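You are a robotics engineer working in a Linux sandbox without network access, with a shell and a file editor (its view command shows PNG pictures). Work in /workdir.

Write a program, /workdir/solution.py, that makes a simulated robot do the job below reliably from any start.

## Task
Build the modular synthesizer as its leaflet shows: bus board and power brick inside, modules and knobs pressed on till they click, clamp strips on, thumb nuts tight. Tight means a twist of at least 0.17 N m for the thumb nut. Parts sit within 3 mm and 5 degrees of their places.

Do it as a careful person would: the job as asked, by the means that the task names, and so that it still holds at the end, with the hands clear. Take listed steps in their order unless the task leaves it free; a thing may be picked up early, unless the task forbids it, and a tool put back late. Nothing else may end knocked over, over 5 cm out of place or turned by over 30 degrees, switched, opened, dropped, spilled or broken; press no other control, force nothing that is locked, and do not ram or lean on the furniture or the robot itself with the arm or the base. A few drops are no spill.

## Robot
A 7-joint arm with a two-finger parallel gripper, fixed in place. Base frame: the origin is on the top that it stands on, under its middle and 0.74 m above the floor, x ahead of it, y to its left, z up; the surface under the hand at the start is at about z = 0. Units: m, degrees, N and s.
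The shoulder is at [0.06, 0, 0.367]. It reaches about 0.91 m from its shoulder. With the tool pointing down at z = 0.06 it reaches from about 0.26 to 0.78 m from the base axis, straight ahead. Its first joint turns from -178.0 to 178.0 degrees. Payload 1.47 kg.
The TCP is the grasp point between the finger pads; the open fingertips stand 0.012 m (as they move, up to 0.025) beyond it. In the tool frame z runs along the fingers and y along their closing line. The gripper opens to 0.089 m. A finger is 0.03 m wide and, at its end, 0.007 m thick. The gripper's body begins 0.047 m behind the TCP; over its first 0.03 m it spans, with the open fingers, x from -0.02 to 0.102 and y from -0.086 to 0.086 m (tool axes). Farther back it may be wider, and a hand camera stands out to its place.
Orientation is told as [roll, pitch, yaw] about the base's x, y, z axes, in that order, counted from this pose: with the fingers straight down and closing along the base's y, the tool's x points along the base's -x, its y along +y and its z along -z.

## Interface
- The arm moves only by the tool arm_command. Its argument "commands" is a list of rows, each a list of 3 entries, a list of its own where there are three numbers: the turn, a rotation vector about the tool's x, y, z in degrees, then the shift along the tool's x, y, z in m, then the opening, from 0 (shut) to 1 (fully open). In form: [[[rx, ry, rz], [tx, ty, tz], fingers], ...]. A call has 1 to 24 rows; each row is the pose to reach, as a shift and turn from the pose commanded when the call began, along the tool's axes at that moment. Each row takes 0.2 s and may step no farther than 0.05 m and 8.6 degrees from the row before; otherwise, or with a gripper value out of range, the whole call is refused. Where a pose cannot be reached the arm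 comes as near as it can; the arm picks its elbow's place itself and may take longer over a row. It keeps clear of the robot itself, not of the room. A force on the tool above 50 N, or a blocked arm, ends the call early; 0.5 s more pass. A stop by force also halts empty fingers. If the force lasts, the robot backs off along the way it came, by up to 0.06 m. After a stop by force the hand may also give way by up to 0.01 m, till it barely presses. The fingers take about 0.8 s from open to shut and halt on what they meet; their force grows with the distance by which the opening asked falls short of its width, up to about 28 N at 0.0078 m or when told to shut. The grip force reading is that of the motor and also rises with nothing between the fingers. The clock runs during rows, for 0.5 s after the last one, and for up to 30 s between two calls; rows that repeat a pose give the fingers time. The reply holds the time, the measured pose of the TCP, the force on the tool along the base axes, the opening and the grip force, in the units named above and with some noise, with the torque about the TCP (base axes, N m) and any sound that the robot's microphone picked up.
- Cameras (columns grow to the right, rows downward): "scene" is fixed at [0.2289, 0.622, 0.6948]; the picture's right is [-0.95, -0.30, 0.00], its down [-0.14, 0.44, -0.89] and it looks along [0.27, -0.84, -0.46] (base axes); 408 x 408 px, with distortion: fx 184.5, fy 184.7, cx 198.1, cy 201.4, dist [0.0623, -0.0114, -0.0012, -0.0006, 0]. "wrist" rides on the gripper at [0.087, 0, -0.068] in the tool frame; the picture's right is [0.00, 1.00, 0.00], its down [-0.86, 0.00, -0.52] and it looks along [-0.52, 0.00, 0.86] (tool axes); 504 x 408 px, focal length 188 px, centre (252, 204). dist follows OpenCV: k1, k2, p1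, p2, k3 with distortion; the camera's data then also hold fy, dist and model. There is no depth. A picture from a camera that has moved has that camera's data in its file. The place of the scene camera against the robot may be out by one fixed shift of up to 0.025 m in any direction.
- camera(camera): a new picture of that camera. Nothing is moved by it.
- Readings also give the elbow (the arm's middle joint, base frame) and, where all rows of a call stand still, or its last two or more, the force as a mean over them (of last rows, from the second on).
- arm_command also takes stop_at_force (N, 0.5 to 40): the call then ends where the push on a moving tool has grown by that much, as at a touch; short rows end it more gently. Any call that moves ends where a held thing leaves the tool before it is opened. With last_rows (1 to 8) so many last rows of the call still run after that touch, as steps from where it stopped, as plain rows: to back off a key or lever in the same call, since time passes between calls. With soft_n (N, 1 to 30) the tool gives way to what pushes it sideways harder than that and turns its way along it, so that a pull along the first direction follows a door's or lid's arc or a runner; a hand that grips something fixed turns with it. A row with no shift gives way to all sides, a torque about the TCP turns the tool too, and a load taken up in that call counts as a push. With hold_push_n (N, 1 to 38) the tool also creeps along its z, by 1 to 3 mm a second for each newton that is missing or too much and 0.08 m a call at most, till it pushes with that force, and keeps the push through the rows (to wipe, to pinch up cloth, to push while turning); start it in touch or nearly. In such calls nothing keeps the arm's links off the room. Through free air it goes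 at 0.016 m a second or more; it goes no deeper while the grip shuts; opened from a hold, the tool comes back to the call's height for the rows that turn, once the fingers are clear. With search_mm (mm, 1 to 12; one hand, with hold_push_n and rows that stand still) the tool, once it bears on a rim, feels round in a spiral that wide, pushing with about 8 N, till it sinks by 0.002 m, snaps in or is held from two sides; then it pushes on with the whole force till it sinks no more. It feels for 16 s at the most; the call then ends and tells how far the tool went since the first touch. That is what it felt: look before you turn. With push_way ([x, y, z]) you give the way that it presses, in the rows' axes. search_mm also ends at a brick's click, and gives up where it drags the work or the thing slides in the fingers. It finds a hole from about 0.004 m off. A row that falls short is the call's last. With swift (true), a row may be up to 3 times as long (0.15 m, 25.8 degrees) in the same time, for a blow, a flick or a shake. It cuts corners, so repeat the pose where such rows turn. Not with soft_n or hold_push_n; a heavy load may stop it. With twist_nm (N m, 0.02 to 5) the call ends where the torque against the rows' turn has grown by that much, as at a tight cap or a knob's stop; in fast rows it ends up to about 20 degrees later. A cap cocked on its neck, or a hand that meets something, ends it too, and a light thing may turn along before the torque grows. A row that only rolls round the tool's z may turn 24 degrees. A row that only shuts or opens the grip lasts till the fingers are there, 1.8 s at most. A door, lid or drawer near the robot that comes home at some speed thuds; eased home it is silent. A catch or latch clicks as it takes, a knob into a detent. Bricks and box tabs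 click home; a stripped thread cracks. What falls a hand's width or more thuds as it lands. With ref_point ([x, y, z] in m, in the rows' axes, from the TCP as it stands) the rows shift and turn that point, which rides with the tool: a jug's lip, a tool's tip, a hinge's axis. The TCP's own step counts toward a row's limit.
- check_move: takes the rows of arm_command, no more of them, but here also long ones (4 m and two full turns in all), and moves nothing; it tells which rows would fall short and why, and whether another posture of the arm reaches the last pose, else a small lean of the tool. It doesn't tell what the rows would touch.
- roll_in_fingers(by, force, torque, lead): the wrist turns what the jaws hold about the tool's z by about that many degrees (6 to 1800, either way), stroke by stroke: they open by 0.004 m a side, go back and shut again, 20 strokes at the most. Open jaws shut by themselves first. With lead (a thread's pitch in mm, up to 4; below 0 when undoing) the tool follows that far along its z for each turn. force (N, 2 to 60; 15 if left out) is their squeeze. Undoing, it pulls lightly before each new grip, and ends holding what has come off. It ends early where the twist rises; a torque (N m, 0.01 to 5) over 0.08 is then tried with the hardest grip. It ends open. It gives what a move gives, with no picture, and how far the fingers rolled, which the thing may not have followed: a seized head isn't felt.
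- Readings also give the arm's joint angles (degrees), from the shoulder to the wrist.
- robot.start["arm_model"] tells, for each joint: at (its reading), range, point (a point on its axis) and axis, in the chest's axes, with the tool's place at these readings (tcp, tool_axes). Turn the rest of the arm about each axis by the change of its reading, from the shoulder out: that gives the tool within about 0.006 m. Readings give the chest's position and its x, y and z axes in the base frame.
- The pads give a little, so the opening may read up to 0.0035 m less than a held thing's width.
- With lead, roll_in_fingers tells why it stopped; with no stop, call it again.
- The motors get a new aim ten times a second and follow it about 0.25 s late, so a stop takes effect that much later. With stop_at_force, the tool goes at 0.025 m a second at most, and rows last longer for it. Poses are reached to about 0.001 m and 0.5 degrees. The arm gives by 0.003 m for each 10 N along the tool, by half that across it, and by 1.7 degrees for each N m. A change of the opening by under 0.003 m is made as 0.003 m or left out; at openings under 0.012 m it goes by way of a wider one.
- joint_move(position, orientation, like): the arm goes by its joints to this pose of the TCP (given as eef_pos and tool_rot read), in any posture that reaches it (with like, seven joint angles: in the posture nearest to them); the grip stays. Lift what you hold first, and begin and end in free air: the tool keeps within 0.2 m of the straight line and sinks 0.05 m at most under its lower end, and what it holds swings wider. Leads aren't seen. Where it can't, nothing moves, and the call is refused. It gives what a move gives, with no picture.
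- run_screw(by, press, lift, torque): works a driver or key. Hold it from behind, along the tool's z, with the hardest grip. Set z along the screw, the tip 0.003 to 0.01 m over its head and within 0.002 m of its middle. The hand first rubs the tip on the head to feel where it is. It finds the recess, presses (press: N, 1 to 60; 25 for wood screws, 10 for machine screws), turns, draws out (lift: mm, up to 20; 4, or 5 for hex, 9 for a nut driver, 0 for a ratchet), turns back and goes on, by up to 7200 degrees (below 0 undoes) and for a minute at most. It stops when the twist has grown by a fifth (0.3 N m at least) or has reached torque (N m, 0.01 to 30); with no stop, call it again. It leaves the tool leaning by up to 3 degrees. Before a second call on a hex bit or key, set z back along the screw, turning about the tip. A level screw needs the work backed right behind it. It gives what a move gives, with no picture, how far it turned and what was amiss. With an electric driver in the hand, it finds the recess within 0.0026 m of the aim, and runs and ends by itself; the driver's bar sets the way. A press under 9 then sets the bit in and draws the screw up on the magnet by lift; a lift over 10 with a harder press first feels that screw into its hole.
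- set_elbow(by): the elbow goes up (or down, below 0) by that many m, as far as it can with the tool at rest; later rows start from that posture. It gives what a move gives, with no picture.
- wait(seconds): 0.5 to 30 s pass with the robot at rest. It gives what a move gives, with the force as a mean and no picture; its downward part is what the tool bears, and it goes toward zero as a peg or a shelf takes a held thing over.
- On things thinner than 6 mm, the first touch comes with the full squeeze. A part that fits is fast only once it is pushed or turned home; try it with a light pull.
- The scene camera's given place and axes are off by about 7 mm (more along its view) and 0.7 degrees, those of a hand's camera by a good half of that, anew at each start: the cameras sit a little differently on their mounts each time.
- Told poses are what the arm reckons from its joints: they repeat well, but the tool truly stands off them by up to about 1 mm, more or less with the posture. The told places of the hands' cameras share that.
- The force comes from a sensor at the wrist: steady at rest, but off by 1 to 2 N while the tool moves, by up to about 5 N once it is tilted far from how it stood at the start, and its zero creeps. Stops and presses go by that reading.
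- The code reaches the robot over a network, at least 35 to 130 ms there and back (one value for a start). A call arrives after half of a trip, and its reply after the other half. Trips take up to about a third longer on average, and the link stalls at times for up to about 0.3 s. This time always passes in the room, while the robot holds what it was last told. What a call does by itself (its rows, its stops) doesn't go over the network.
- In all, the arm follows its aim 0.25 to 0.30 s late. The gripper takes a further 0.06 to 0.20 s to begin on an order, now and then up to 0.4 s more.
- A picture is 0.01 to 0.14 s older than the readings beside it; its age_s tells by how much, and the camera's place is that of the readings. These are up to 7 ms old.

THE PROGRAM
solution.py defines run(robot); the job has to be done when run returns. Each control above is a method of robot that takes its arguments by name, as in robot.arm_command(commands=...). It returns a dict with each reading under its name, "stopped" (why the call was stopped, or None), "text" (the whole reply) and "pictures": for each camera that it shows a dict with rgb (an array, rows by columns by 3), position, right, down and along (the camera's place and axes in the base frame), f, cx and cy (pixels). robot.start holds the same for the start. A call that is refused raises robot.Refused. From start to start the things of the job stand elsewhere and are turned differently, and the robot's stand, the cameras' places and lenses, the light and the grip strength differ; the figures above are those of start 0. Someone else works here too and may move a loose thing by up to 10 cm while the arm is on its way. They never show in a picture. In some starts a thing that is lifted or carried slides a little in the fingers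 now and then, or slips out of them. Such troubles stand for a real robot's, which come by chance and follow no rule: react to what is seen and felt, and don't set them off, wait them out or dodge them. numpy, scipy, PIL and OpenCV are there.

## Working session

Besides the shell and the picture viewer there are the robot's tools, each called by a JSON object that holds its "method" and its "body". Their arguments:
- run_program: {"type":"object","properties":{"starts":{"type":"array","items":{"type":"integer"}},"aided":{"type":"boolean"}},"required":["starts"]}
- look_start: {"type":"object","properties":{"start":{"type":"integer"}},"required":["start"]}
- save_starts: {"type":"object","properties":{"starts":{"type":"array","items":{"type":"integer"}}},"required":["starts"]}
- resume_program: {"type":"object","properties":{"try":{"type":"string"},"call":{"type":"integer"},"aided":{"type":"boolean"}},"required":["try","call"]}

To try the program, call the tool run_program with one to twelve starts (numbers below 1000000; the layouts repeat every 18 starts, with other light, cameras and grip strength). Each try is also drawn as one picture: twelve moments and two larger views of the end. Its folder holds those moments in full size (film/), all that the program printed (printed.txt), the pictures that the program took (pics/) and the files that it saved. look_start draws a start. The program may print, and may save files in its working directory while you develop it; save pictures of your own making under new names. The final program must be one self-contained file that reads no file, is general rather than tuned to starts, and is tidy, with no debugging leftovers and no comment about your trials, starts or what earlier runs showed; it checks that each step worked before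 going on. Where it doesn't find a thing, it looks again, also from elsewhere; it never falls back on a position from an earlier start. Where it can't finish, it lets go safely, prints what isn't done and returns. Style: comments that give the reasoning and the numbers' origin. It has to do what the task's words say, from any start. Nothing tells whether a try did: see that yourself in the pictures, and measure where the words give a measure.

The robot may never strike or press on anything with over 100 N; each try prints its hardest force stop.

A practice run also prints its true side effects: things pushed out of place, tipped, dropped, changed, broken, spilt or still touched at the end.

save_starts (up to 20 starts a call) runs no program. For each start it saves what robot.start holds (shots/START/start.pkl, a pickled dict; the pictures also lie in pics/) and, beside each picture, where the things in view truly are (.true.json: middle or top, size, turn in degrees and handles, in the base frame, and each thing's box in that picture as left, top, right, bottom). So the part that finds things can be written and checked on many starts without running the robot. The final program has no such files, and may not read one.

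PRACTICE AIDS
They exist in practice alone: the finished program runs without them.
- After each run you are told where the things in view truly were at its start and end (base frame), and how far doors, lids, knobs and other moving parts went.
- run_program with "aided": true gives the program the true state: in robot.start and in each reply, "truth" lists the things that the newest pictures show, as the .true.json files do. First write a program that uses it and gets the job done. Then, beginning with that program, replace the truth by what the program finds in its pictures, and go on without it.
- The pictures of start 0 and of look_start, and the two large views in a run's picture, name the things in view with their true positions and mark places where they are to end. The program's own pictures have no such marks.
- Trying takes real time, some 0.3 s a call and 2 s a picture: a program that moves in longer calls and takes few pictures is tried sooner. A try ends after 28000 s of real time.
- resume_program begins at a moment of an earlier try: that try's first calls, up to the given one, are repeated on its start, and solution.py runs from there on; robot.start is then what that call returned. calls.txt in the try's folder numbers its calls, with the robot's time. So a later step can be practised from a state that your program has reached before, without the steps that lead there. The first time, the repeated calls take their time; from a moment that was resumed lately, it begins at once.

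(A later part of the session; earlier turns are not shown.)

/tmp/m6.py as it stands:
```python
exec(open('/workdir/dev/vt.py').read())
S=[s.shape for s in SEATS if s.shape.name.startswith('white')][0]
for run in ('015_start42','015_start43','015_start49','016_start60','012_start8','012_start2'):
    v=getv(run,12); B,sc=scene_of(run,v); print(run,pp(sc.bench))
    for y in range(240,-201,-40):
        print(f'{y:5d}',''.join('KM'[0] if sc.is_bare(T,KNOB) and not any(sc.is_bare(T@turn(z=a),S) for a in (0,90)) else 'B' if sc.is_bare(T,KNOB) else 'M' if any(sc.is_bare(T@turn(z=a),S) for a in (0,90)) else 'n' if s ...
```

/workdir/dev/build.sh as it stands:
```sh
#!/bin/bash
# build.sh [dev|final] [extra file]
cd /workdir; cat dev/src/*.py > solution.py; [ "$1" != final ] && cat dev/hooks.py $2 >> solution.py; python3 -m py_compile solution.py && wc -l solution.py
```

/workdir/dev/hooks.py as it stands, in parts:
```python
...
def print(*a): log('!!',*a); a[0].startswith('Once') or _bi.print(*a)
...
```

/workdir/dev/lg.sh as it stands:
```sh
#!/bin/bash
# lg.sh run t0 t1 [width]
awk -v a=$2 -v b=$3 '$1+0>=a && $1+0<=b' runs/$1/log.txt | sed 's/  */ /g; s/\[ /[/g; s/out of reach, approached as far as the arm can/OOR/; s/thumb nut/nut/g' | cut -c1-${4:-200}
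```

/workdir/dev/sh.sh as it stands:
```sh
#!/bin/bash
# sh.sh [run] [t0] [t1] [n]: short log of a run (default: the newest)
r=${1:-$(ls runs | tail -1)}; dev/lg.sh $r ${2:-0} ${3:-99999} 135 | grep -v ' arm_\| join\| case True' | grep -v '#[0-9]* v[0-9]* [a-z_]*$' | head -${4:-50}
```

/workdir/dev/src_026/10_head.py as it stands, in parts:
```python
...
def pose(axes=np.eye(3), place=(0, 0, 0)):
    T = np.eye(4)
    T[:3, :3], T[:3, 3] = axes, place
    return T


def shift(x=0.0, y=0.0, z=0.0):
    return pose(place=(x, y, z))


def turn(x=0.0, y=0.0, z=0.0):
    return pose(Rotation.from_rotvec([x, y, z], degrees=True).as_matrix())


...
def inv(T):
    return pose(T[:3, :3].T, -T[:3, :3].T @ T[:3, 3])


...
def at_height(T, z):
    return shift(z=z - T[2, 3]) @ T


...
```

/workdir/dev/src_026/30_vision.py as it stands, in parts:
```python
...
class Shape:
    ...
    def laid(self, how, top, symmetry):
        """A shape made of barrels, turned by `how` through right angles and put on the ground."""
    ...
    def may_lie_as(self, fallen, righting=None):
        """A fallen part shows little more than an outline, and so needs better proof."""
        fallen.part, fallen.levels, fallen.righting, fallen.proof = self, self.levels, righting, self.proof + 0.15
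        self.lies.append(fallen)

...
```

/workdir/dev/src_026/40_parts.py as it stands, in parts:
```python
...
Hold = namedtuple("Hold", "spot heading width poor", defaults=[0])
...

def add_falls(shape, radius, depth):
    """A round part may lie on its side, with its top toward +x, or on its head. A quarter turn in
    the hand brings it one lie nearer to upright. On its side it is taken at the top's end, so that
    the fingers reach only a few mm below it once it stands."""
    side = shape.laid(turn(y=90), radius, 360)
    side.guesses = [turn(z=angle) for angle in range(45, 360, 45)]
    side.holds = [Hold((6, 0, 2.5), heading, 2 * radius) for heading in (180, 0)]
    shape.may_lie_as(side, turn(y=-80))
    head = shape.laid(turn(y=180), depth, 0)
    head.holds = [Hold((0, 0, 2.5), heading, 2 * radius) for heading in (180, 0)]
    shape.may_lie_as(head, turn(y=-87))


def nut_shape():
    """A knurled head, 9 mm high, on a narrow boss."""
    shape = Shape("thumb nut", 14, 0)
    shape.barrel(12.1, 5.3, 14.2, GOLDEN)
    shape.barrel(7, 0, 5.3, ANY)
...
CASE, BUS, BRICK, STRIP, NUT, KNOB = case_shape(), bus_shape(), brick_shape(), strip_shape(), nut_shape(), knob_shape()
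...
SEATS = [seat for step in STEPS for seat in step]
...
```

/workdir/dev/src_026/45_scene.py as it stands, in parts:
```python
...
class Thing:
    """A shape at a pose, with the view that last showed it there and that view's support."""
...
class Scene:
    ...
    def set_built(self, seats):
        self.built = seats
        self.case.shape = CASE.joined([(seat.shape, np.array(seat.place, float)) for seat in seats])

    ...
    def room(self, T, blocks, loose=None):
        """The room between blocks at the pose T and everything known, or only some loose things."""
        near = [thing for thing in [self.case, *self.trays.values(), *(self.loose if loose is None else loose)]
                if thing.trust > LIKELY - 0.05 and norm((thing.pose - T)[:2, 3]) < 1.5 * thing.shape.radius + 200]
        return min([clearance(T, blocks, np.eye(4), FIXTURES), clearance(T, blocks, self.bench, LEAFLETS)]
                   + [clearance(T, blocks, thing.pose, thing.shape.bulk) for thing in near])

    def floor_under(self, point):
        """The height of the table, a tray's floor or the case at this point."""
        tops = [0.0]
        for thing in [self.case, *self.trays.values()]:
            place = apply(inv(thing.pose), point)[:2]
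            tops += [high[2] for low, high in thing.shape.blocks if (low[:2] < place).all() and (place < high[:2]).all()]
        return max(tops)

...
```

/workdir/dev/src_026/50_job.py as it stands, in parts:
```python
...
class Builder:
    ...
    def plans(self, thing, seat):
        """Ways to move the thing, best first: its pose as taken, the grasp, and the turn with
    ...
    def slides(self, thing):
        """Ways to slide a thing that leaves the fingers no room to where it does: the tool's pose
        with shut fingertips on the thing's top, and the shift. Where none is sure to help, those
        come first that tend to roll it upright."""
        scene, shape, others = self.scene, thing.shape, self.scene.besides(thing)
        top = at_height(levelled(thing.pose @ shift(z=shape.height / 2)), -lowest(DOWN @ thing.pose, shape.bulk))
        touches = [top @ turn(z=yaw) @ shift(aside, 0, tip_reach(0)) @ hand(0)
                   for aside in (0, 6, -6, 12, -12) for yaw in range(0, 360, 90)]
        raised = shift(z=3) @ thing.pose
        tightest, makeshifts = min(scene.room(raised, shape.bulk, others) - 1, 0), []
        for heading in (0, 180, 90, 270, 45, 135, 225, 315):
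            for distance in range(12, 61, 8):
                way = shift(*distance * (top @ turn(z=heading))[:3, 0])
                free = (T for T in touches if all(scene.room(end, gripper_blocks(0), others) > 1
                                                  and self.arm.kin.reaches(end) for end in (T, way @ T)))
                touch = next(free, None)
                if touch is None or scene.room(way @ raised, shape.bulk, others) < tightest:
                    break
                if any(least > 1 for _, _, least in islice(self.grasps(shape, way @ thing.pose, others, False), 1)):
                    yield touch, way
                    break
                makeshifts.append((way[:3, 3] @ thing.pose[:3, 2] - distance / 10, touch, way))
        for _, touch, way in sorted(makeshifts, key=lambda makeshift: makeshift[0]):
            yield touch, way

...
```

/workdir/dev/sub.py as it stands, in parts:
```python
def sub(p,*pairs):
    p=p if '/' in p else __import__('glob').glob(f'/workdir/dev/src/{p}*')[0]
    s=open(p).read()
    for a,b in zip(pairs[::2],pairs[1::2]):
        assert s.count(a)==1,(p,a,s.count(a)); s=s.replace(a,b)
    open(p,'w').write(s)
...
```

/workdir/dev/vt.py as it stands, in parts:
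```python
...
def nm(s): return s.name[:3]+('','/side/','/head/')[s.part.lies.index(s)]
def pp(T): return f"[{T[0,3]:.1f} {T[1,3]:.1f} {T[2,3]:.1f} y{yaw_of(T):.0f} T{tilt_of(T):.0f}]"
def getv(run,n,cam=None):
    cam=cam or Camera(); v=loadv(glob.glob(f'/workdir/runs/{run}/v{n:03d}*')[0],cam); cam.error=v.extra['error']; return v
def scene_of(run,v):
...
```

View /workdir/runs/026_start101/film.png

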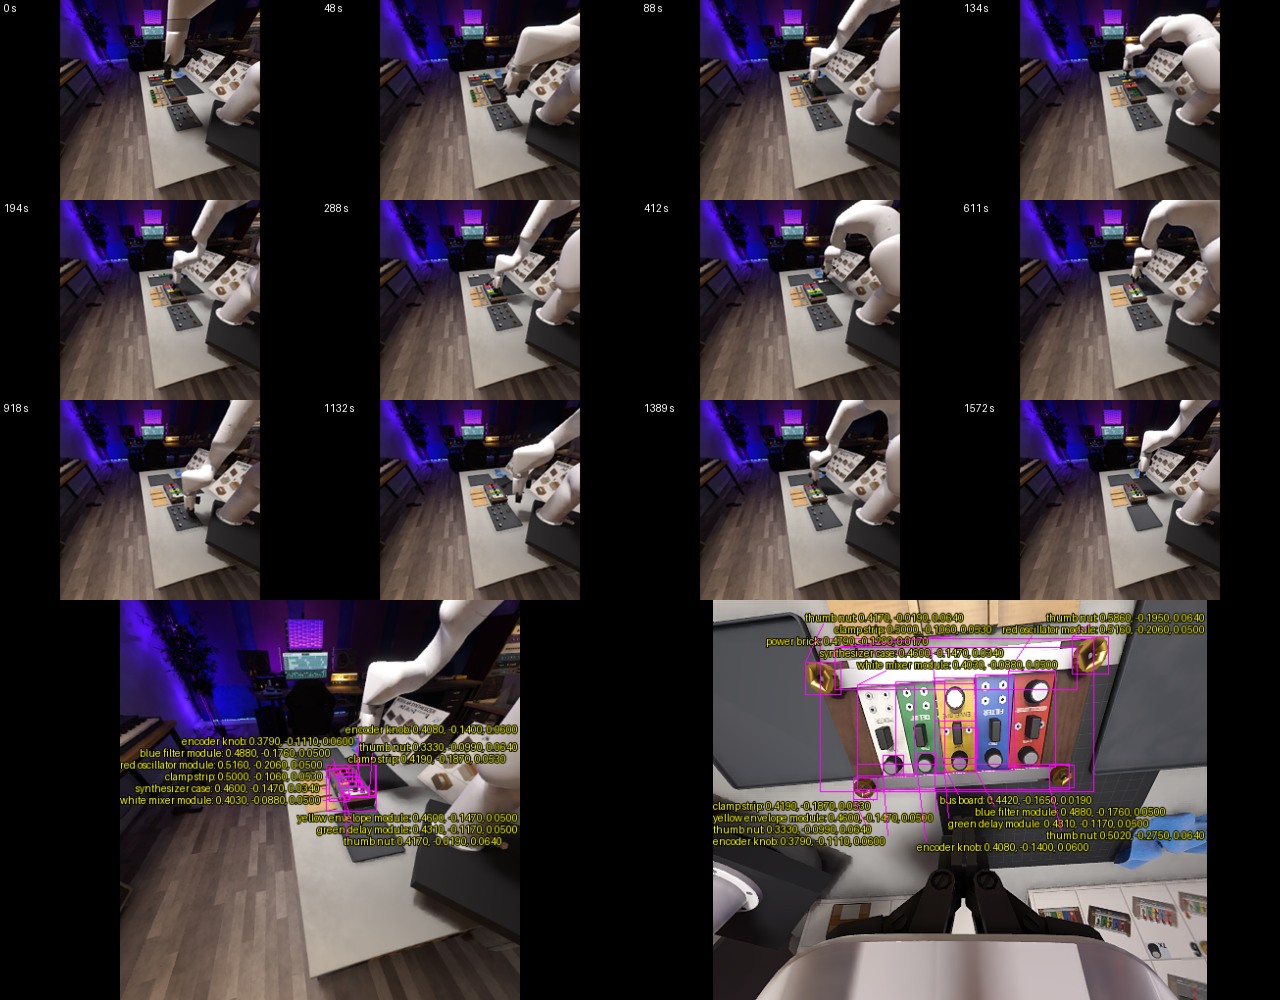

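```bash
cd /workdir; ls runs/026_start101 | head -20; cat runs/026_start101/printed.txt; head -5 runs/026_start101/calls.txt; ls runs/026_start101/pics | wc -l
```

```text
calls.txt
film
film.png
pics
printed.txt
solution.py
Once more: the green module is not where it was.
Once more: the green module is not where it was.
Once more: the green module is not where it was.
Once more: the white module is not where it was.
The synthesizer is built.
1 3.3 s joint_move
2 3.3 s camera
3 8.3 s arm_command
4 8.4 s camera
5 12.6 s arm_command
258
```

```bash
cd /workdir; ls runs/026_start101/pics | sed -n '1,6p'; sed -n '95,175p' runs/026_start101/calls.txt | awk '{printf "%s:%s:%s ", $1,$2,substr($4,1,3)}'; echo; cat dev/vt.py; cat dev/m6.py
```

```text
000_scene.json
000_scene.png
000_wrist.json
000_wrist.png
002_wrist.json
002_wrist.png
95:188.2:arm 96:190.5:arm 97:192.5:arm 98:194.5:arm 99:196.5:arm 100:197.4:arm 101:202.3:arm 102:202.4:cam 103:205.1:arm 104:205.2:cam 105:208.3:arm 106:209.7:arm 107:212.9:arm 108:218.5:arm 109:219.7:arm 110:220.7:arm 111:222.7:arm 112:222.8:cam 113:238.6:arm 114:238.7:cam 115:243.5:arm 116:243.5:cam 117:248.2:arm 118:248.3:cam 119:252.9:arm 120:253.0:cam 121:257.6:arm 122:257.7:cam 123:264.8:arm 124:264.9:cam 125:269.8:arm 126:269.9:cam 127:274.8:arm 128:274.9:cam 129:278.6:arm 130:279.9:arm 131:282.9:arm 132:283.1:cam 133:288.5:arm 134:289.7:arm 135:290.6:arm 136:290.7:cam 137:292.3:arm 138:294.4:arm 139:296.4:arm 140:297.2:arm 141:302.4:arm 142:302.5:cam 143:305.9:arm 144:305.9:cam 145:309.0:arm 146:310.4:arm 147:314.4:arm 148:320.0:arm 149:321.2:arm 150:322.2:arm 151:324.6:arm 152:324.7:cam 153:339.0:arm 154:339.1:cam 155:343.7:arm 156:343.8:cam 157:349.0:arm 158:349.1:cam 159:357.2:arm 160:357.3:cam 161:365.7:arm 162:365.7:cam 163:374.0:arm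 164:374.0:cam 165:388.0:arm 166:388.1:cam 167:394.0:arm 168:394.1:cam 169:399.9:arm 170:399.9:cam 171:407.2:arm 172:407.3:cam 173:411.7:arm 174:411.8:cam 175:415.5:arm 
import glob,pickle,time,json,sys
for _f in sorted(glob.glob('/workdir/dev/src/[0-9]*.py')): exec(compile(open(_f).read(),_f,'exec'))
np.set_printoptions(precision=2, suppress=True, linewidth=200)
def loadv(f,cam):
    d=pickle.load(open(f,'rb')); p=dict(d['pic']); p['rgb']=cv2.imdecode(p['rgb'],1)
    v=View(p,cam,d['tool'],d['width']); v.tag=d['tag']; v.truth=d.get('truth'); v.file=f; v.extra=d; return v
def loadrun(run,cam=None):
    cam=cam or Camera(); return [loadv(f,cam) for f in sorted(glob.glob(run+'/v[0-9]*.pkl'))],cam
def truth(start):
    tr={}
    for t in json.load(open(f'/workdir/shots/{start%18}/pics/000_scene.true.json'))['things']:
        tr.setdefault(t['name'].split()[0],[]).append(shift(*np.array(t['centre'])*1000)@turn(z=t['yaw'])@shift(z=-t['size'][2]*500))
    return tr
def draw(v,items,sc=3,crop=None,gam=1.4):
    im=cv2.resize((255*(v.image/255)**(1/gam)).astype(np.uint8),None,fx=sc,fy=sc,interpolation=cv2.INTER_CUBIC)
    for shape,T in items:
        P,n,f,c=v.edges(shape,T,2.0); u=v.project(P,T)
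        for a,b,k in zip(u,f,c):
            good=k>0.5 and norm(a-b)<1
            cv2.circle(im,tuple(np.round(((a+0.5)*sc-0.5)*8).astype(int)),8,(0,255,255) if good else (255,0,255),-1,cv2.LINE_AA,3)
    if crop:
        c=(v.project(np.array([0,0,items[0][0].top/2]),items[0][1])*sc).astype(int); im=cv2.getRectSubPix(im,crop,tuple(map(float,c)))
    return im
def sheet(ims,cols,out='/workdir/v/a.png'):
    w=max(i.shape[1] for i in ims); h=max(i.shape[0] for i in ims); M=np.zeros((h*((len(ims)+cols-1)//cols),w*cols,3),np.uint8)
    for k,i in enumerate(ims): M[h*(k//cols):h*(k//cols)+i.shape[0],w*(k%cols):w*(k%cols)+i.shape[1]]=i
    cv2.imwrite(out,M[:,:,::-1])
def geofit(make,g,obs,names,prior=1.5,iters=4):
    """fit geometry numbers g[names] of make(g) on obs=[(views,T,slack,cam)], alternating with poses"""
    g=dict(g); g0=dict(g)
    for it in range(iters):
        S=make(g); A=[];B=[]; Sd=[make({**g,n:g[n]+0.002}) for n in names]; H=np.eye(len(names))/prior**2; r=-np.array([g[n]-g0[n] for n in names])/prior**2
        for k,(views,T,slack,cam) in enumerate(obs):
            T=fit(views,S,T,slack,2.5,camera=cam); obs[k]=(views,T,slack,cam); Js=[];ms=[];ws=[]
            for v in views:
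                P,n,f,c=v.edges(S,T,2.0); u=v.project(P,T); m=((f-u)*n).sum(1); eye=apply(inv(T),v.pose[:3,3])
                cols=[]
                for D in Sd:
                    Q=D.seen_from(eye)[:,0]; d=norm(P[:,None]-Q[None]); Q=Q[d.argmin(1)]; Q=np.where(d.min(1)[:,None]<0.02,Q,P)
                    cols.append(((v.project(Q,T)-u)*n).sum(1)/0.002)
                for p in np.eye(6)*.01: cols.append(((v.project(P,T@nudge(p))-u)*n).sum(1)/.01)
                Js.append(np.stack(cols,1)); ms.append(m); ws.append(c/(1+(m/0.5)**2)/0.25)
            J,m,w=map(np.concatenate,(Js,ms,ws)); N=len(names); F=J.T*w@J; b=J.T@(w*m); F[N:,N:]+=np.diag(np.array(slack,float)**-2)
            K=F[:N,N:]@np.linalg.inv(F[N:,N:]); H+=F[:N,:N]-K@F[N:,:N]; r+=b[:N]-K@b[N:]
        st=np.linalg.solve(H,r)
        for n,s in zip(names,st): g[n]=round(float(g[n]+s),2)
    return g
def things(v):
    t=v.truth or []; return t['things'] if isinstance(t,dict) else t
def nm(s): return s.name[:3]+('','/side/','/head/')[s.part.lies.index(s)]
def pp(T): return f"[{T[0,3]:.1f} {T[1,3]:.1f} {T[2,3]:.1f} y{yaw_of(T):.0f} T{tilt_of(T):.0f}]"
def getv(run,n,cam=None):
    cam=cam or Camera(); v=loadv(glob.glob(f'/workdir/runs/{run}/v{n:03d}*')[0],cam); cam.error=v.extra['error']; return v
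def scene_of(run,v):
    d=pickle.load(open('/workdir/shots/0/start.pkl','rb')); B=Builder(type('R',(),dict(start=d))); sc=B.scene; sc.camera=v.camera; sc.mount=inv(v.extra["tool"])@v.pose
    sc.bench=v.extra['case']; sc.case=Thing(CASE,sc.bench); sc.set_built([SEATS[k] for k in v.extra['built']])
    for f in sorted(glob.glob(f'/workdir/runs/{run}/v0*survey.pkl'))[:3]:
        w=loadv(f,v.camera); sc.overviews.append(w)
        for x,y,_ in NEAR_BY:
            c=apply(w.extra['case'],(x,y,10))
            if norm(c[:2]-w.pose[:2,3])<220:
                for S in TRAYS:
                    for T,s in detect(w,S,c,110,1):
                        if s>SURE: sc.trays[S]=Thing(S,grounded(T),w,s)
    return B,sc
# m6.py run:name:n1:n2 ... offline note / confirm / plans / slides
exec(open('/workdir/dev/vt.py').read())
for a in sys.argv[1:]:
    run,name,n1,n2=a.split(':'); run=run.replace('_','_start'); v=getv(run,int(n1)); w=getv(run,int(n2),v.camera)
    B,sc=scene_of(run,v); byname={s.shape.name:s.shape for s in SEATS}
    seat=[s for s in SEATS if name in s.shape.name and s not in sc.built][0]; part=seat.shape
    sc.loose=[Thing(byname[n],T,None,.95) for n,T in v.extra['loose'] if byname[n] is not part]; sc.upset.add(part)
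    tr=[x for x in things(v) if name in x['name'] and 'centre' in x]; tr=min(tr,key=lambda x:(-x['tilt'],x['centre'][2])); c=np.array(tr['centre'])*1000
    t0=time.time(); sc.note(v,part,c+(20,20,0),160,norm(c[:2]-sc.case.pose[:2,3])<300)
    mine=[t for t in sc.loose if t.shape.part is part]; C=inv(sc.case.pose)
    print(a,'true',apply(C,c),tr['tilt'],*[f"{nm(t.shape)}{t.score:.2f}{pp(C@t.pose)}" for t in mine],f'{time.time()-t0:.0f}s')
    if not mine: continue
    t=min(mine,key=lambda t:norm(t.centre-c)); ok=sc.confirm(t,w); t0=time.time()
    pl=list(islice(B.plans(t,seat),3)); print('   confirm',ok,f"{t.score:.2f}",pp(C@t.pose),'plans',[(pp(g.tool),g.poor,s is not None) for o,g,s in pl],f'{time.time()-t0:.0f}s')
    if not pl:
        t0=time.time(); print('   slides',[(pp(C@T),(C[:3,:3]@w[:3,3]).round()) for T,w in islice(B.slides(t),2)],f'{time.time()-t0:.0f}s')
```

```bash
cd /workdir; dev/sh.sh 025_start75 1380 99999 400 | grep -v 'note\|survey\|confirm thu.* False' | cut -c1-150 | head -50
```

```text
1550.9 confirm thu True 151 [0.73, 0.61] [153.2 -26.8 0.3 y-134.3] moved [0.6 0. ]
1550.9 !! Once more: there is no way to take the nut.
1717.2 confirm thu/head/ True 182 [0.73, 0.66] [152.4 -27.8 6.2 y-134.8 T16.9] moved [5.4 17.1]
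1717.2 !! Once more: there is no way to take the nut.
1861.2 confirm thu True 210 [0.8, 0.6] [153.2 -26.9 0.3 y-134.3] moved [0.6 0. ]
1861.2 !! Once more: there is no way to take the nut.
2040.6 confirm thu True 239 [0.6, 0.57] [153.2 -26.8 0.3 y-134.3] moved [2. 0.]
2040.6 !! Once more: there is no way to take the nut.
2185.4 confirm thu True 259 [0.64, 0.55] [9.8 -22.4 54.6 y-132.0 T16.0] moved [2.3 8.1]
2185.4 take thu tool on part [3.7 -0.0 32.4 y-0.0 T25.0] open 34 tool [485.3 -147.2 86.6 y51.8 T21.3]
2192.8 !! Once more: the nut is not where it was.
2426.9 confirm thu/side/ True 319 [0.58, 0.69] [156.3 -26.2 0.3 y-172.9] moved [2.6 11.6]
2443.5 lowered True off [0.31 0.16 -9.86]
2513.1 confirm thu True 330 [0.68, 0.73] [157.5 -68.0 0.3 y-134.3] moved [3.2 0. ]
2513.1 take thu tool on part [2.6 -0.0 31.8 y-0.0 T18.0] open 30 tool [408.7 -1.7 31.8 y120.0 T18.0]
2521.2 confirm thu True 331 [0.68, 0.74] [158.0 -68.1 0.3 y-14.3] moved [0.5 0. ]
2530.7 !! Once more: the nut slipped out of the fingers.
2534.8 #714 v333 locate nut tilt 51 [149.6 -12.9 11.3 y140.7]
2682.8 #775 v361 locate nut tilt 51 [149.6 -12.9 11.3 y140.7]
2682.8 confirm thu/side/ True 347 [0.85, 0.79] [158.1 -14.0 4.3 y-8.5 T40.6] moved [7.3 23. ]
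2701.6 lowered True off [-0.57 -0.79 -13.02]
2707.8 Traceback (most recent call last):
```

```bash
cd /workdir; cat dev/sub.py; cat dev/drop.py; grep -a 'v15[0-3] \|v36[01] \|v34[67] ' runs/025_start75/log.txt | cut -c1-100; tail -25 runs/025_start75/log.txt | cut -c1-160
```

```text
def sub(p,*pairs):
    p=p if '/' in p else __import__('glob').glob(f'/workdir/dev/src/{p}*')[0]
    s=open(p).read()
    for a,b in zip(pairs[::2],pairs[1::2]):
        assert s.count(a)==1,(p,a,s.count(a)); s=s.replace(a,b)
    open(p,'w').write(s)
def cut(p,a,b,new=''):
    p=__import__('glob').glob(f'/workdir/dev/src/{p}*')[0]; s=open(p).read(); i=s.index(a); j=s.index(b,i) if b else len(s); open(p,'w').write(s[:i]+new+s[j:])

# ---- drop test: lets go of some parts on the way, skips the tightening
import random as _rnd
DROP_P=dict(bus=0,pow=0,red=0,blu=0,yel=0,gre=0,whi=0,cla=0,thu=.75,kno=.6)
LAST_STEP=5
STEPS=STEPS[:LAST_STEP]
_D=dict(seat=None,armed=False,carry=False,until=1e9,fails=0,dropped=False)
class _Fail(Exception): pass
class _End(Exception): pass
_inst=Builder.install
def _install(self,seat):
    if _D['seat'] is None: _rnd.seed(int(self.scene.camera.error[0,3]*1e4))
    _D.update(seat=seat,armed=_rnd.random()<DROP_P[seat.shape.name[:3]],until=_S["t"]+420,dropped=False); t0=_S['t']
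    try:
        _inst(self,seat)
        if _D['dropped']: log('!! RECOVERED',seat.shape.name,round(_S['t']-t0))
    except (Trouble,_Fail) as t:
        _D['until']=1e9; log('!! FAILED',seat.shape.name,t); _bi.print('FAILED',seat.shape.name); _D['fails']+=1
        if self.arm.load:
            with suppress(Trouble): self.park()
        if self.arm.load: self.let_go()
        if _D['fails']>=2: raise _End
        self.scene.set_built(self.scene.built+[seat])
    _D['until']=1e9
Builder.install=_install
Builder.review=lambda self,seats: None
Builder.tighten=lambda self,seat: None
_call3=Arm.call
def _call4(self,control,**k):
    if _S['t']>_D['until']: raise _Fail('time')
    rows=k.get('commands',[])
    if _D['armed'] and _D['carry'] and len(rows)>=6:
        _D['armed']=False; _D['dropped']=True; n=_rnd.randrange(1,len(rows)-1); wide=(self.width+14)/FULL_OPENING
        k['commands']=[r[:2]+[wide if i>=n else r[2]] for i,r in enumerate(rows)][:n+2]
        _call3(self,control,**k); log('!! DROP',_n(self.load.shape),n,'of',len(rows),_c(self.tool))
        self.grip(0); self.send([self.aim]*4)
        for t in _S['tr'] or []:
            if t['name'].split()[-1]==self.load.shape.name.split()[-1] and t['name'][:3]==self.load.shape.name[:3] and 'centre' in t and (self.load.shape.symmetry or t.get('tilt',0)>8):
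                log('!! LIES tilt',t.get('tilt'),_c(shift(*np.array(t['centre'])*1000)@turn(z=t['yaw'])))
        _D['b'].check_load(_D['from'])
    return _call3(self,control,**k)
Arm.call=_call4
_carry=Builder.carry
def _carry2(self,place):
    _D['carry']=True; _D['b']=self; _D['from']=self.arm.tool
    try: return _carry(self,place)
    finally: _D['carry']=False
Builder.carry=_carry2
_run2=run
def run(robot):
    try: _run2(robot)
    except _End: _bi.print('ended')
1466.8    #316 v150 survey
1471.7    #318 v151 survey
1475.3    #320 v152 survey
1481.6    #322 v153 survey
2610.2    #742 v346 survey thumb nut tilt 51 [149.6 -12.9 11.3 y140.7]
2614.9    #744 v347 survey thumb nut tilt 51 [149.6 -12.9 11.3 y140.7]
2677.4    #773 v360 survey thumb nut tilt 51 [149.6 -12.9 11.3 y140.7]
2682.8    #775 v361 locate thumb nut tilt 51 [149.6 -12.9 11.3 y140.7]
2674.5    #771 v359 survey thumb nut tilt 51 [149.6 -12.9 11.3 y140.7]
2677.4    #772 arm_7 [-302.7 159.2 122.3 y-178.5 T14.7] F [1.9, 1.8, -0.2] w 0.0 [-43  51  -1  80   0  34   0] 
2677.4    #773 v360 survey thumb nut tilt 51 [149.6 -12.9 11.3 y140.7]
2677.4 survey kno0.99[308.9 -24.5 3.0 y-134.3] kno0.99[258.5 -25.9 2.9 y-134.3] kno0.98[208.2 -27.5 2.9 y-134.3] kno0.98[361.0 -78.5 3.2 y-134.3] kno0.98[310.6 
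2682.8    #774 arm_18 [180.5 -42.5 92.6 y112.1 T14.6] F [1.9, 1.6, -0.1] w 0.0 [ 22   8 -20 170   2 -12 114] 
2682.8    #775 v361 locate thumb nut tilt 51 [149.6 -12.9 11.3 y140.7]
2682.8 confirm thu/side/ True 347 [0.85, 0.79] [158.1 -14.0 4.3 y-8.5 T40.6] moved [ 7.3 23. ]
2692.0    #776 arm_24 [143.6 -26.4 114.0 y-117.3 T9.4] F [1.9, 1.7, -0.1] w 0.0 [ 55   3 -62 163 -18   8  -6] 
2696.9    #777 arm_21 [162.2 -13.1 83.7 y-8.3] F [2.0, 1.4, 0.0] w 0.0 [  37   10  -37  160   28   13 -153] 
2701.6    #778 arm_16 [162.0 -13.1 38.9 y-8.3] F [2.1, 1.5, 0.1] w 0.0 [   5   20   -4  157   32    3 -158] stopped in row 16: TOUCH
2701.6 lowered True off [ -0.57  -0.79 -13.02]
2702.8    #779 arm_3 hold_p=4 [162.3 -13.1 38.7 y-8.4] F [-1.1, 1.3, 7.7] w 0.0 [   5   20   -5  157   32    3 -157] 
2707.0    #780 arm_18 hold_p=4 [168.9 37.6 38.8 y-8.3] F [3.0, 2.1, 2.9] w 0.0 [ -10   18    4  164   32   -2 -165] 
2707.8    #781 arm_1 [169.6 38.1 69.4 y-8.3] F [2.1, 1.4, -0.1] w 0.0 [   7    8  -15  167   23    6 -157] 
2707.8 Traceback (most recent call last):
  File "solution.py", line 1861, in run
    for seat in todo[:1]: B.install(seat)
                          ~~~~~~~~~^^^^^^
  File "solution.py", line 1817, in w
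    r=f(self,*a,**k); after(self,(r,pre),*a); return r
  File "solution.py", line 1729, in install
    raise Trouble(f"the {seat.shape.name} could not be fitted")
<run_path>.Trouble: the thumb nut could not be fitted

2709.1    #782 arm_3 [169.0 37.7 200.4 y-8.4] F [2.1, 1.5, 0.4] w 0.0 [   6  -29  -24  165  -17   43 -128] 
```

```bash
cd /workdir; cat > /tmp/e1.py <<'E'
exec(open('/workdir/dev/sub.py').read())
sub('40','''def add_falls(shape, radius, depth):
    """A round part may lie on its side, with its top toward +x, or on its head. A quarter turn in
    the hand brings it one lie nearer to upright. On its side it is taken at the top's end, so that
    the fingers reach only a few mm below it once it stands."""
    side = shape.laid(turn(y=90), radius, 360)
    side.guesses = [turn(z=angle) for angle in range(45, 360, 45)]
    side.holds = [Hold((6, 0, 2.5), heading, 2 * radius) for heading in (180, 0)]
    shape.may_lie_as(side, turn(y=-80))
    head = shape.laid(turn(y=180), depth, 0)
    head.holds = [Hold((0, 0, 2.5), heading, 2 * radius) for heading in (180, 0)]
    shape.may_lie_as(head, turn(y=-87))
''','''def add_falls(shape, radius, depth):
    """A round part may lie on its side, with its top toward +x, or on its head. A quarter turn in
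    the hand brings it one lie nearer to upright. On its side it is taken at the top's end, so that
    the fingers reach only a few mm below it once it stands. Next to a wall it is taken with the
    fingers' edge, since they are wider than it is."""
    by_edge = [Hold((x, 0, 3.5), 0, 2 * radius, 30) for x in (8, -8)]
    shape.holds += by_edge
    side = shape.laid(turn(y=90), radius, 360)
    side.guesses = [turn(z=angle) for angle in range(45, 360, 45)]
    side.holds = [Hold((6, 0, 2.5), heading, 2 * radius) for heading in (180, 0)]
    side.holds += [Hold((x, 0, 3.5), heading, 2 * radius, 30) for x in (12, -8) for heading in (180, 0)]
    side.holds += [Hold((0, y, 3.5), heading, shape.height, 40) for y in (0, 8, -8) for heading in (90, -90)]
    shape.may_lie_as(side, turn(y=-80))
    head = shape.laid(turn(y=180), depth, 0)
    head.holds = [Hold((0, 0, 2.5), heading, 2 * radius) for heading in (180, 0)] + by_edge
    shape.may_lie_as(head, turn(y=-87))
''')
E
python3 /tmp/e1.py
cat > dev/g1.py <<'E'
# g1.py run n part count: random lies round the case; how many have a plan or a slide
exec(open('/workdir/dev/vt.py').read())
run,n,name,count=sys.argv[1].replace('_','_start'),int(sys.argv[2]),sys.argv[3],int(sys.argv[4])
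v=getv(run,n); B,sc=scene_of(run,v); part=dict(nut=NUT,knob=KNOB)[name]
sc.set_built([s for s in SEATS[:9+(2 if part is NUT else 4+3)]]); seat=[s for s in SEATS if s.shape is part and s not in sc.built][0]
print('trays',len(sc.trays)); rng=np.random.default_rng(1); k=0; from collections import Counter; C=Counter()
while k<count:
    shape=part.lies[rng.integers(3)]; x,y=rng.uniform(120,230),rng.uniform(-110,110)
    if rng.random()<.3: x,y=rng.uniform(-150,150),rng.choice([-1,1])*rng.uniform(80,100)
    T=sc.case.pose@shift(x,y,0)@turn(z=rng.uniform(0,360)); T=at_height(T,sc.floor_under(T[:3,3]))
    if T[2,3]>10 or sc.room(shift(z=.6)@T,shape.bulk*[.8,.8,1])<0: continue
    k+=1; t=Thing(shape,T,v,.9); sc.loose=[t]; t0=time.time(); p=next(B.plans(t,seat),None)
    r='poor' if p and p[1].poor else 'plan' if p else 'slide' if next(B.slides(t),None) else 'NONE'
    C[nm(shape),r]+=1
    if r in('NONE','slide') or time.time()-t0>10: print(r,nm(shape),pp(inv(sc.case.pose)@T),f'{time.time()-t0:.0f}s')
print(sorted(C.items()))
E
timeout 560 python3 dev/g1.py 024_75 82 nut 45 & timeout 560 python3 dev/g1.py 024_75 82 knob 45 > /tmp/k.txt; wait; cat /tmp/k.txt
```

```text
trays 2
slide thu/side/ [166.6 72.1 0.4 y-162 T0] 1s
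slide thu/side/ [151.0 -62.7 0.3 y-70 T0] 5s
slide thu/side/ [167.4 80.8 0.4 y-68 T0] 0s
NONE thu/side/ [-3.5 84.3 -0.1 y48 T0] 1s
NONE thu/side/ [-32.3 84.6 -0.2 y-57 T0] 1s
slide thu/side/ [154.0 -23.0 0.3 y72 T0] 2s
slide thu/side/ [52.4 -83.2 -0.1 y-17 T0] 1s
slide thu/side/ [65.2 82.7 0.1 y17 T0] 1s
slide thu/side/ [-34.3 -81.6 -0.4 y78 T0] 1s
slide thu/head/ [162.5 -35.4 0.3 y151 T0] 4s
slide thu/side/ [-126.0 -85.4 -0.7 y-153 T0] 1s
[(('thu', 'plan'), 10), (('thu', 'poor'), 1), (('thu/head/', 'plan'), 6), (('thu/head/', 'poor'), 4), (('thu/head/', 'slide'), 1), (('thu/side/', 'NONE'), 2), (('thu/side/', 'plan'), 9), (('thu/side/', 'poor'), 4), (('thu/side/', 'slide'), 8)]
trays 2
slide kno/side/ [166.6 72.1 0.4 y-162 T0] 1s
slide kno/side/ [151.0 -62.7 0.3 y-70 T0] 5s
slide kno/side/ [167.4 80.8 0.4 y-68 T0] 0s
NONE kno/side/ [-3.5 84.3 -0.1 y48 T0] 1s
NONE kno/side/ [-32.3 84.6 -0.2 y-57 T0] 1s
slide kno/side/ [154.0 -23.0 0.3 y72 T0] 3s
slide kno/side/ [52.4 -83.2 -0.1 y-17 T0] 2s
slide kno/side/ [65.2 82.7 0.1 y17 T0] 3s
slide kno/side/ [-34.3 -81.6 -0.4 y78 T0] 1s
slide kno [165.6 -8.1 0.4 y114 T0] 17s
slide kno/head/ [162.5 -35.4 0.3 y151 T0] 3s
[(('kno', 'plan'), 10), (('kno', 'poor'), 2), (('kno', 'slide'), 1), (('kno/head/', 'plan'), 3), (('kno/head/', 'poor'), 8), (('kno/head/', 'slide'), 1), (('kno/side/', 'NONE'), 2), (('kno/side/', 'plan'), 7), (('kno/side/', 'poor'), 4), (('kno/side/', 'slide'), 7)]
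```

```bash
cd /workdir; cat > /tmp/e1.py <<'E'
exec(open('/workdir/dev/sub.py').read())
sub('50','for aside in (0, 6, -6, 12, -12) for yaw in range(0, 360, 90)]','for aside in (0, 6, -6, 12, -12) for yaw in range(0, 360, 15)]')
E
python3 /tmp/e1.py; timeout 560 python3 dev/g1.py 024_75 82 nut 45 | grep -v '^slide.* [0-5]s'
python3 - <<'E'
import cv2,numpy as np,glob
ims=[cv2.imread(f'/workdir/runs/026_start101/pics/{n:03d}_wrist.png') for n in (154,156,158,160,162,164,166,168,170)]
print([i is not None for i in ims]); ims=[cv2.resize(i,None,fx=.85,fy=.85) for i in ims]
cv2.imwrite('/workdir/v/a.png',np.vstack([np.hstack(ims[k:k+3]) for k in (0,3,6)]))
E
```

```text
trays 2
[(('thu', 'plan'), 10), (('thu', 'poor'), 1), (('thu/head/', 'plan'), 6), (('thu/head/', 'poor'), 4), (('thu/head/', 'slide'), 1), (('thu/side/', 'plan'), 9), (('thu/side/', 'poor'), 4), (('thu/side/', 'slide'), 10)]
[False, False, False, False, False, False, True, False, False][ WARN:0@0.011] global loadsave.cpp:275 findDecoder imread_('/workdir/runs/026_start101/pics/154_wrist.png'): can't open/read file: check file path/integrity
[ WARN:0@0.011] global loadsave.cpp:275 findDecoder imread_('/workdir/runs/026_start101/pics/156_wrist.png'): can't open/read file: check file path/integrity
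[ WARN:0@0.011] global loadsave.cpp:275 findDecoder imread_('/workdir/runs/026_start101/pics/158_wrist.png'): can't open/read file: check file path/integrity
[ WARN:0@0.012] global loadsave.cpp:275 findDecoder imread_('/workdir/runs/026_start101/pics/160_wrist.png'): can't open/read file: check file path/integrity
[ WARN:0@0.012] global loadsave.cpp:275 findDecoder imread_('/workdir/runs/026_start101/pics/162_wrist.png'): can't open/read file: check file path/integrity
[ WARN:0@0.012] global loadsave.cpp:275 findDecoder imread_('/workdir/runs/026_start101/pics/164_wrist.png'): can't open/read file: check file path/integrity
[ WARN:0@0.021] global loadsave.cpp:275 findDecoder imread_('/workdir/runs/026_start101/pics/168_wrist.png'): can't open/read file: check file path/integrity
[ WARN:0@0.021] global loadsave.cpp:275 findDecoder imread_('/workdir/runs/026_start101/pics/170_wrist.png'): can't open/read file: check file path/integrity
Traceback (most recent call last):
  File "<stdin>", line 3, in <module>
cv2.error: OpenCV(4.12.0) /io/opencv/modules/imgproc/src/resize.cpp:4208: error: (-215:Assertion failed) !ssize.empty() in function 'resize'
```

View /workdir/v/a.png

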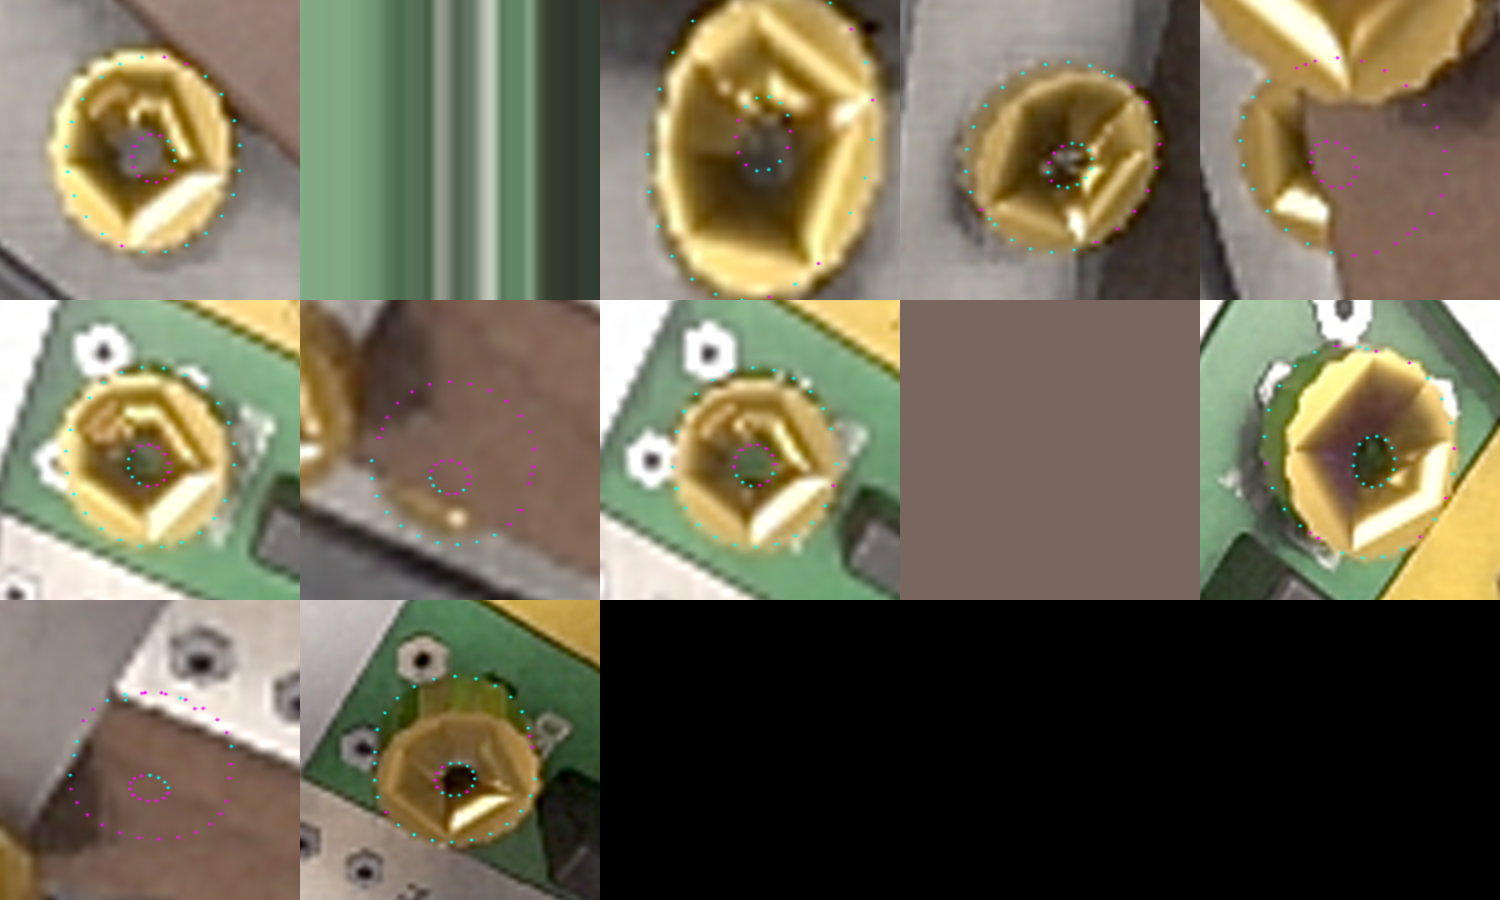

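```bash
cd /workdir; dev/build.sh dev
```

```text
1855 solution.py
```

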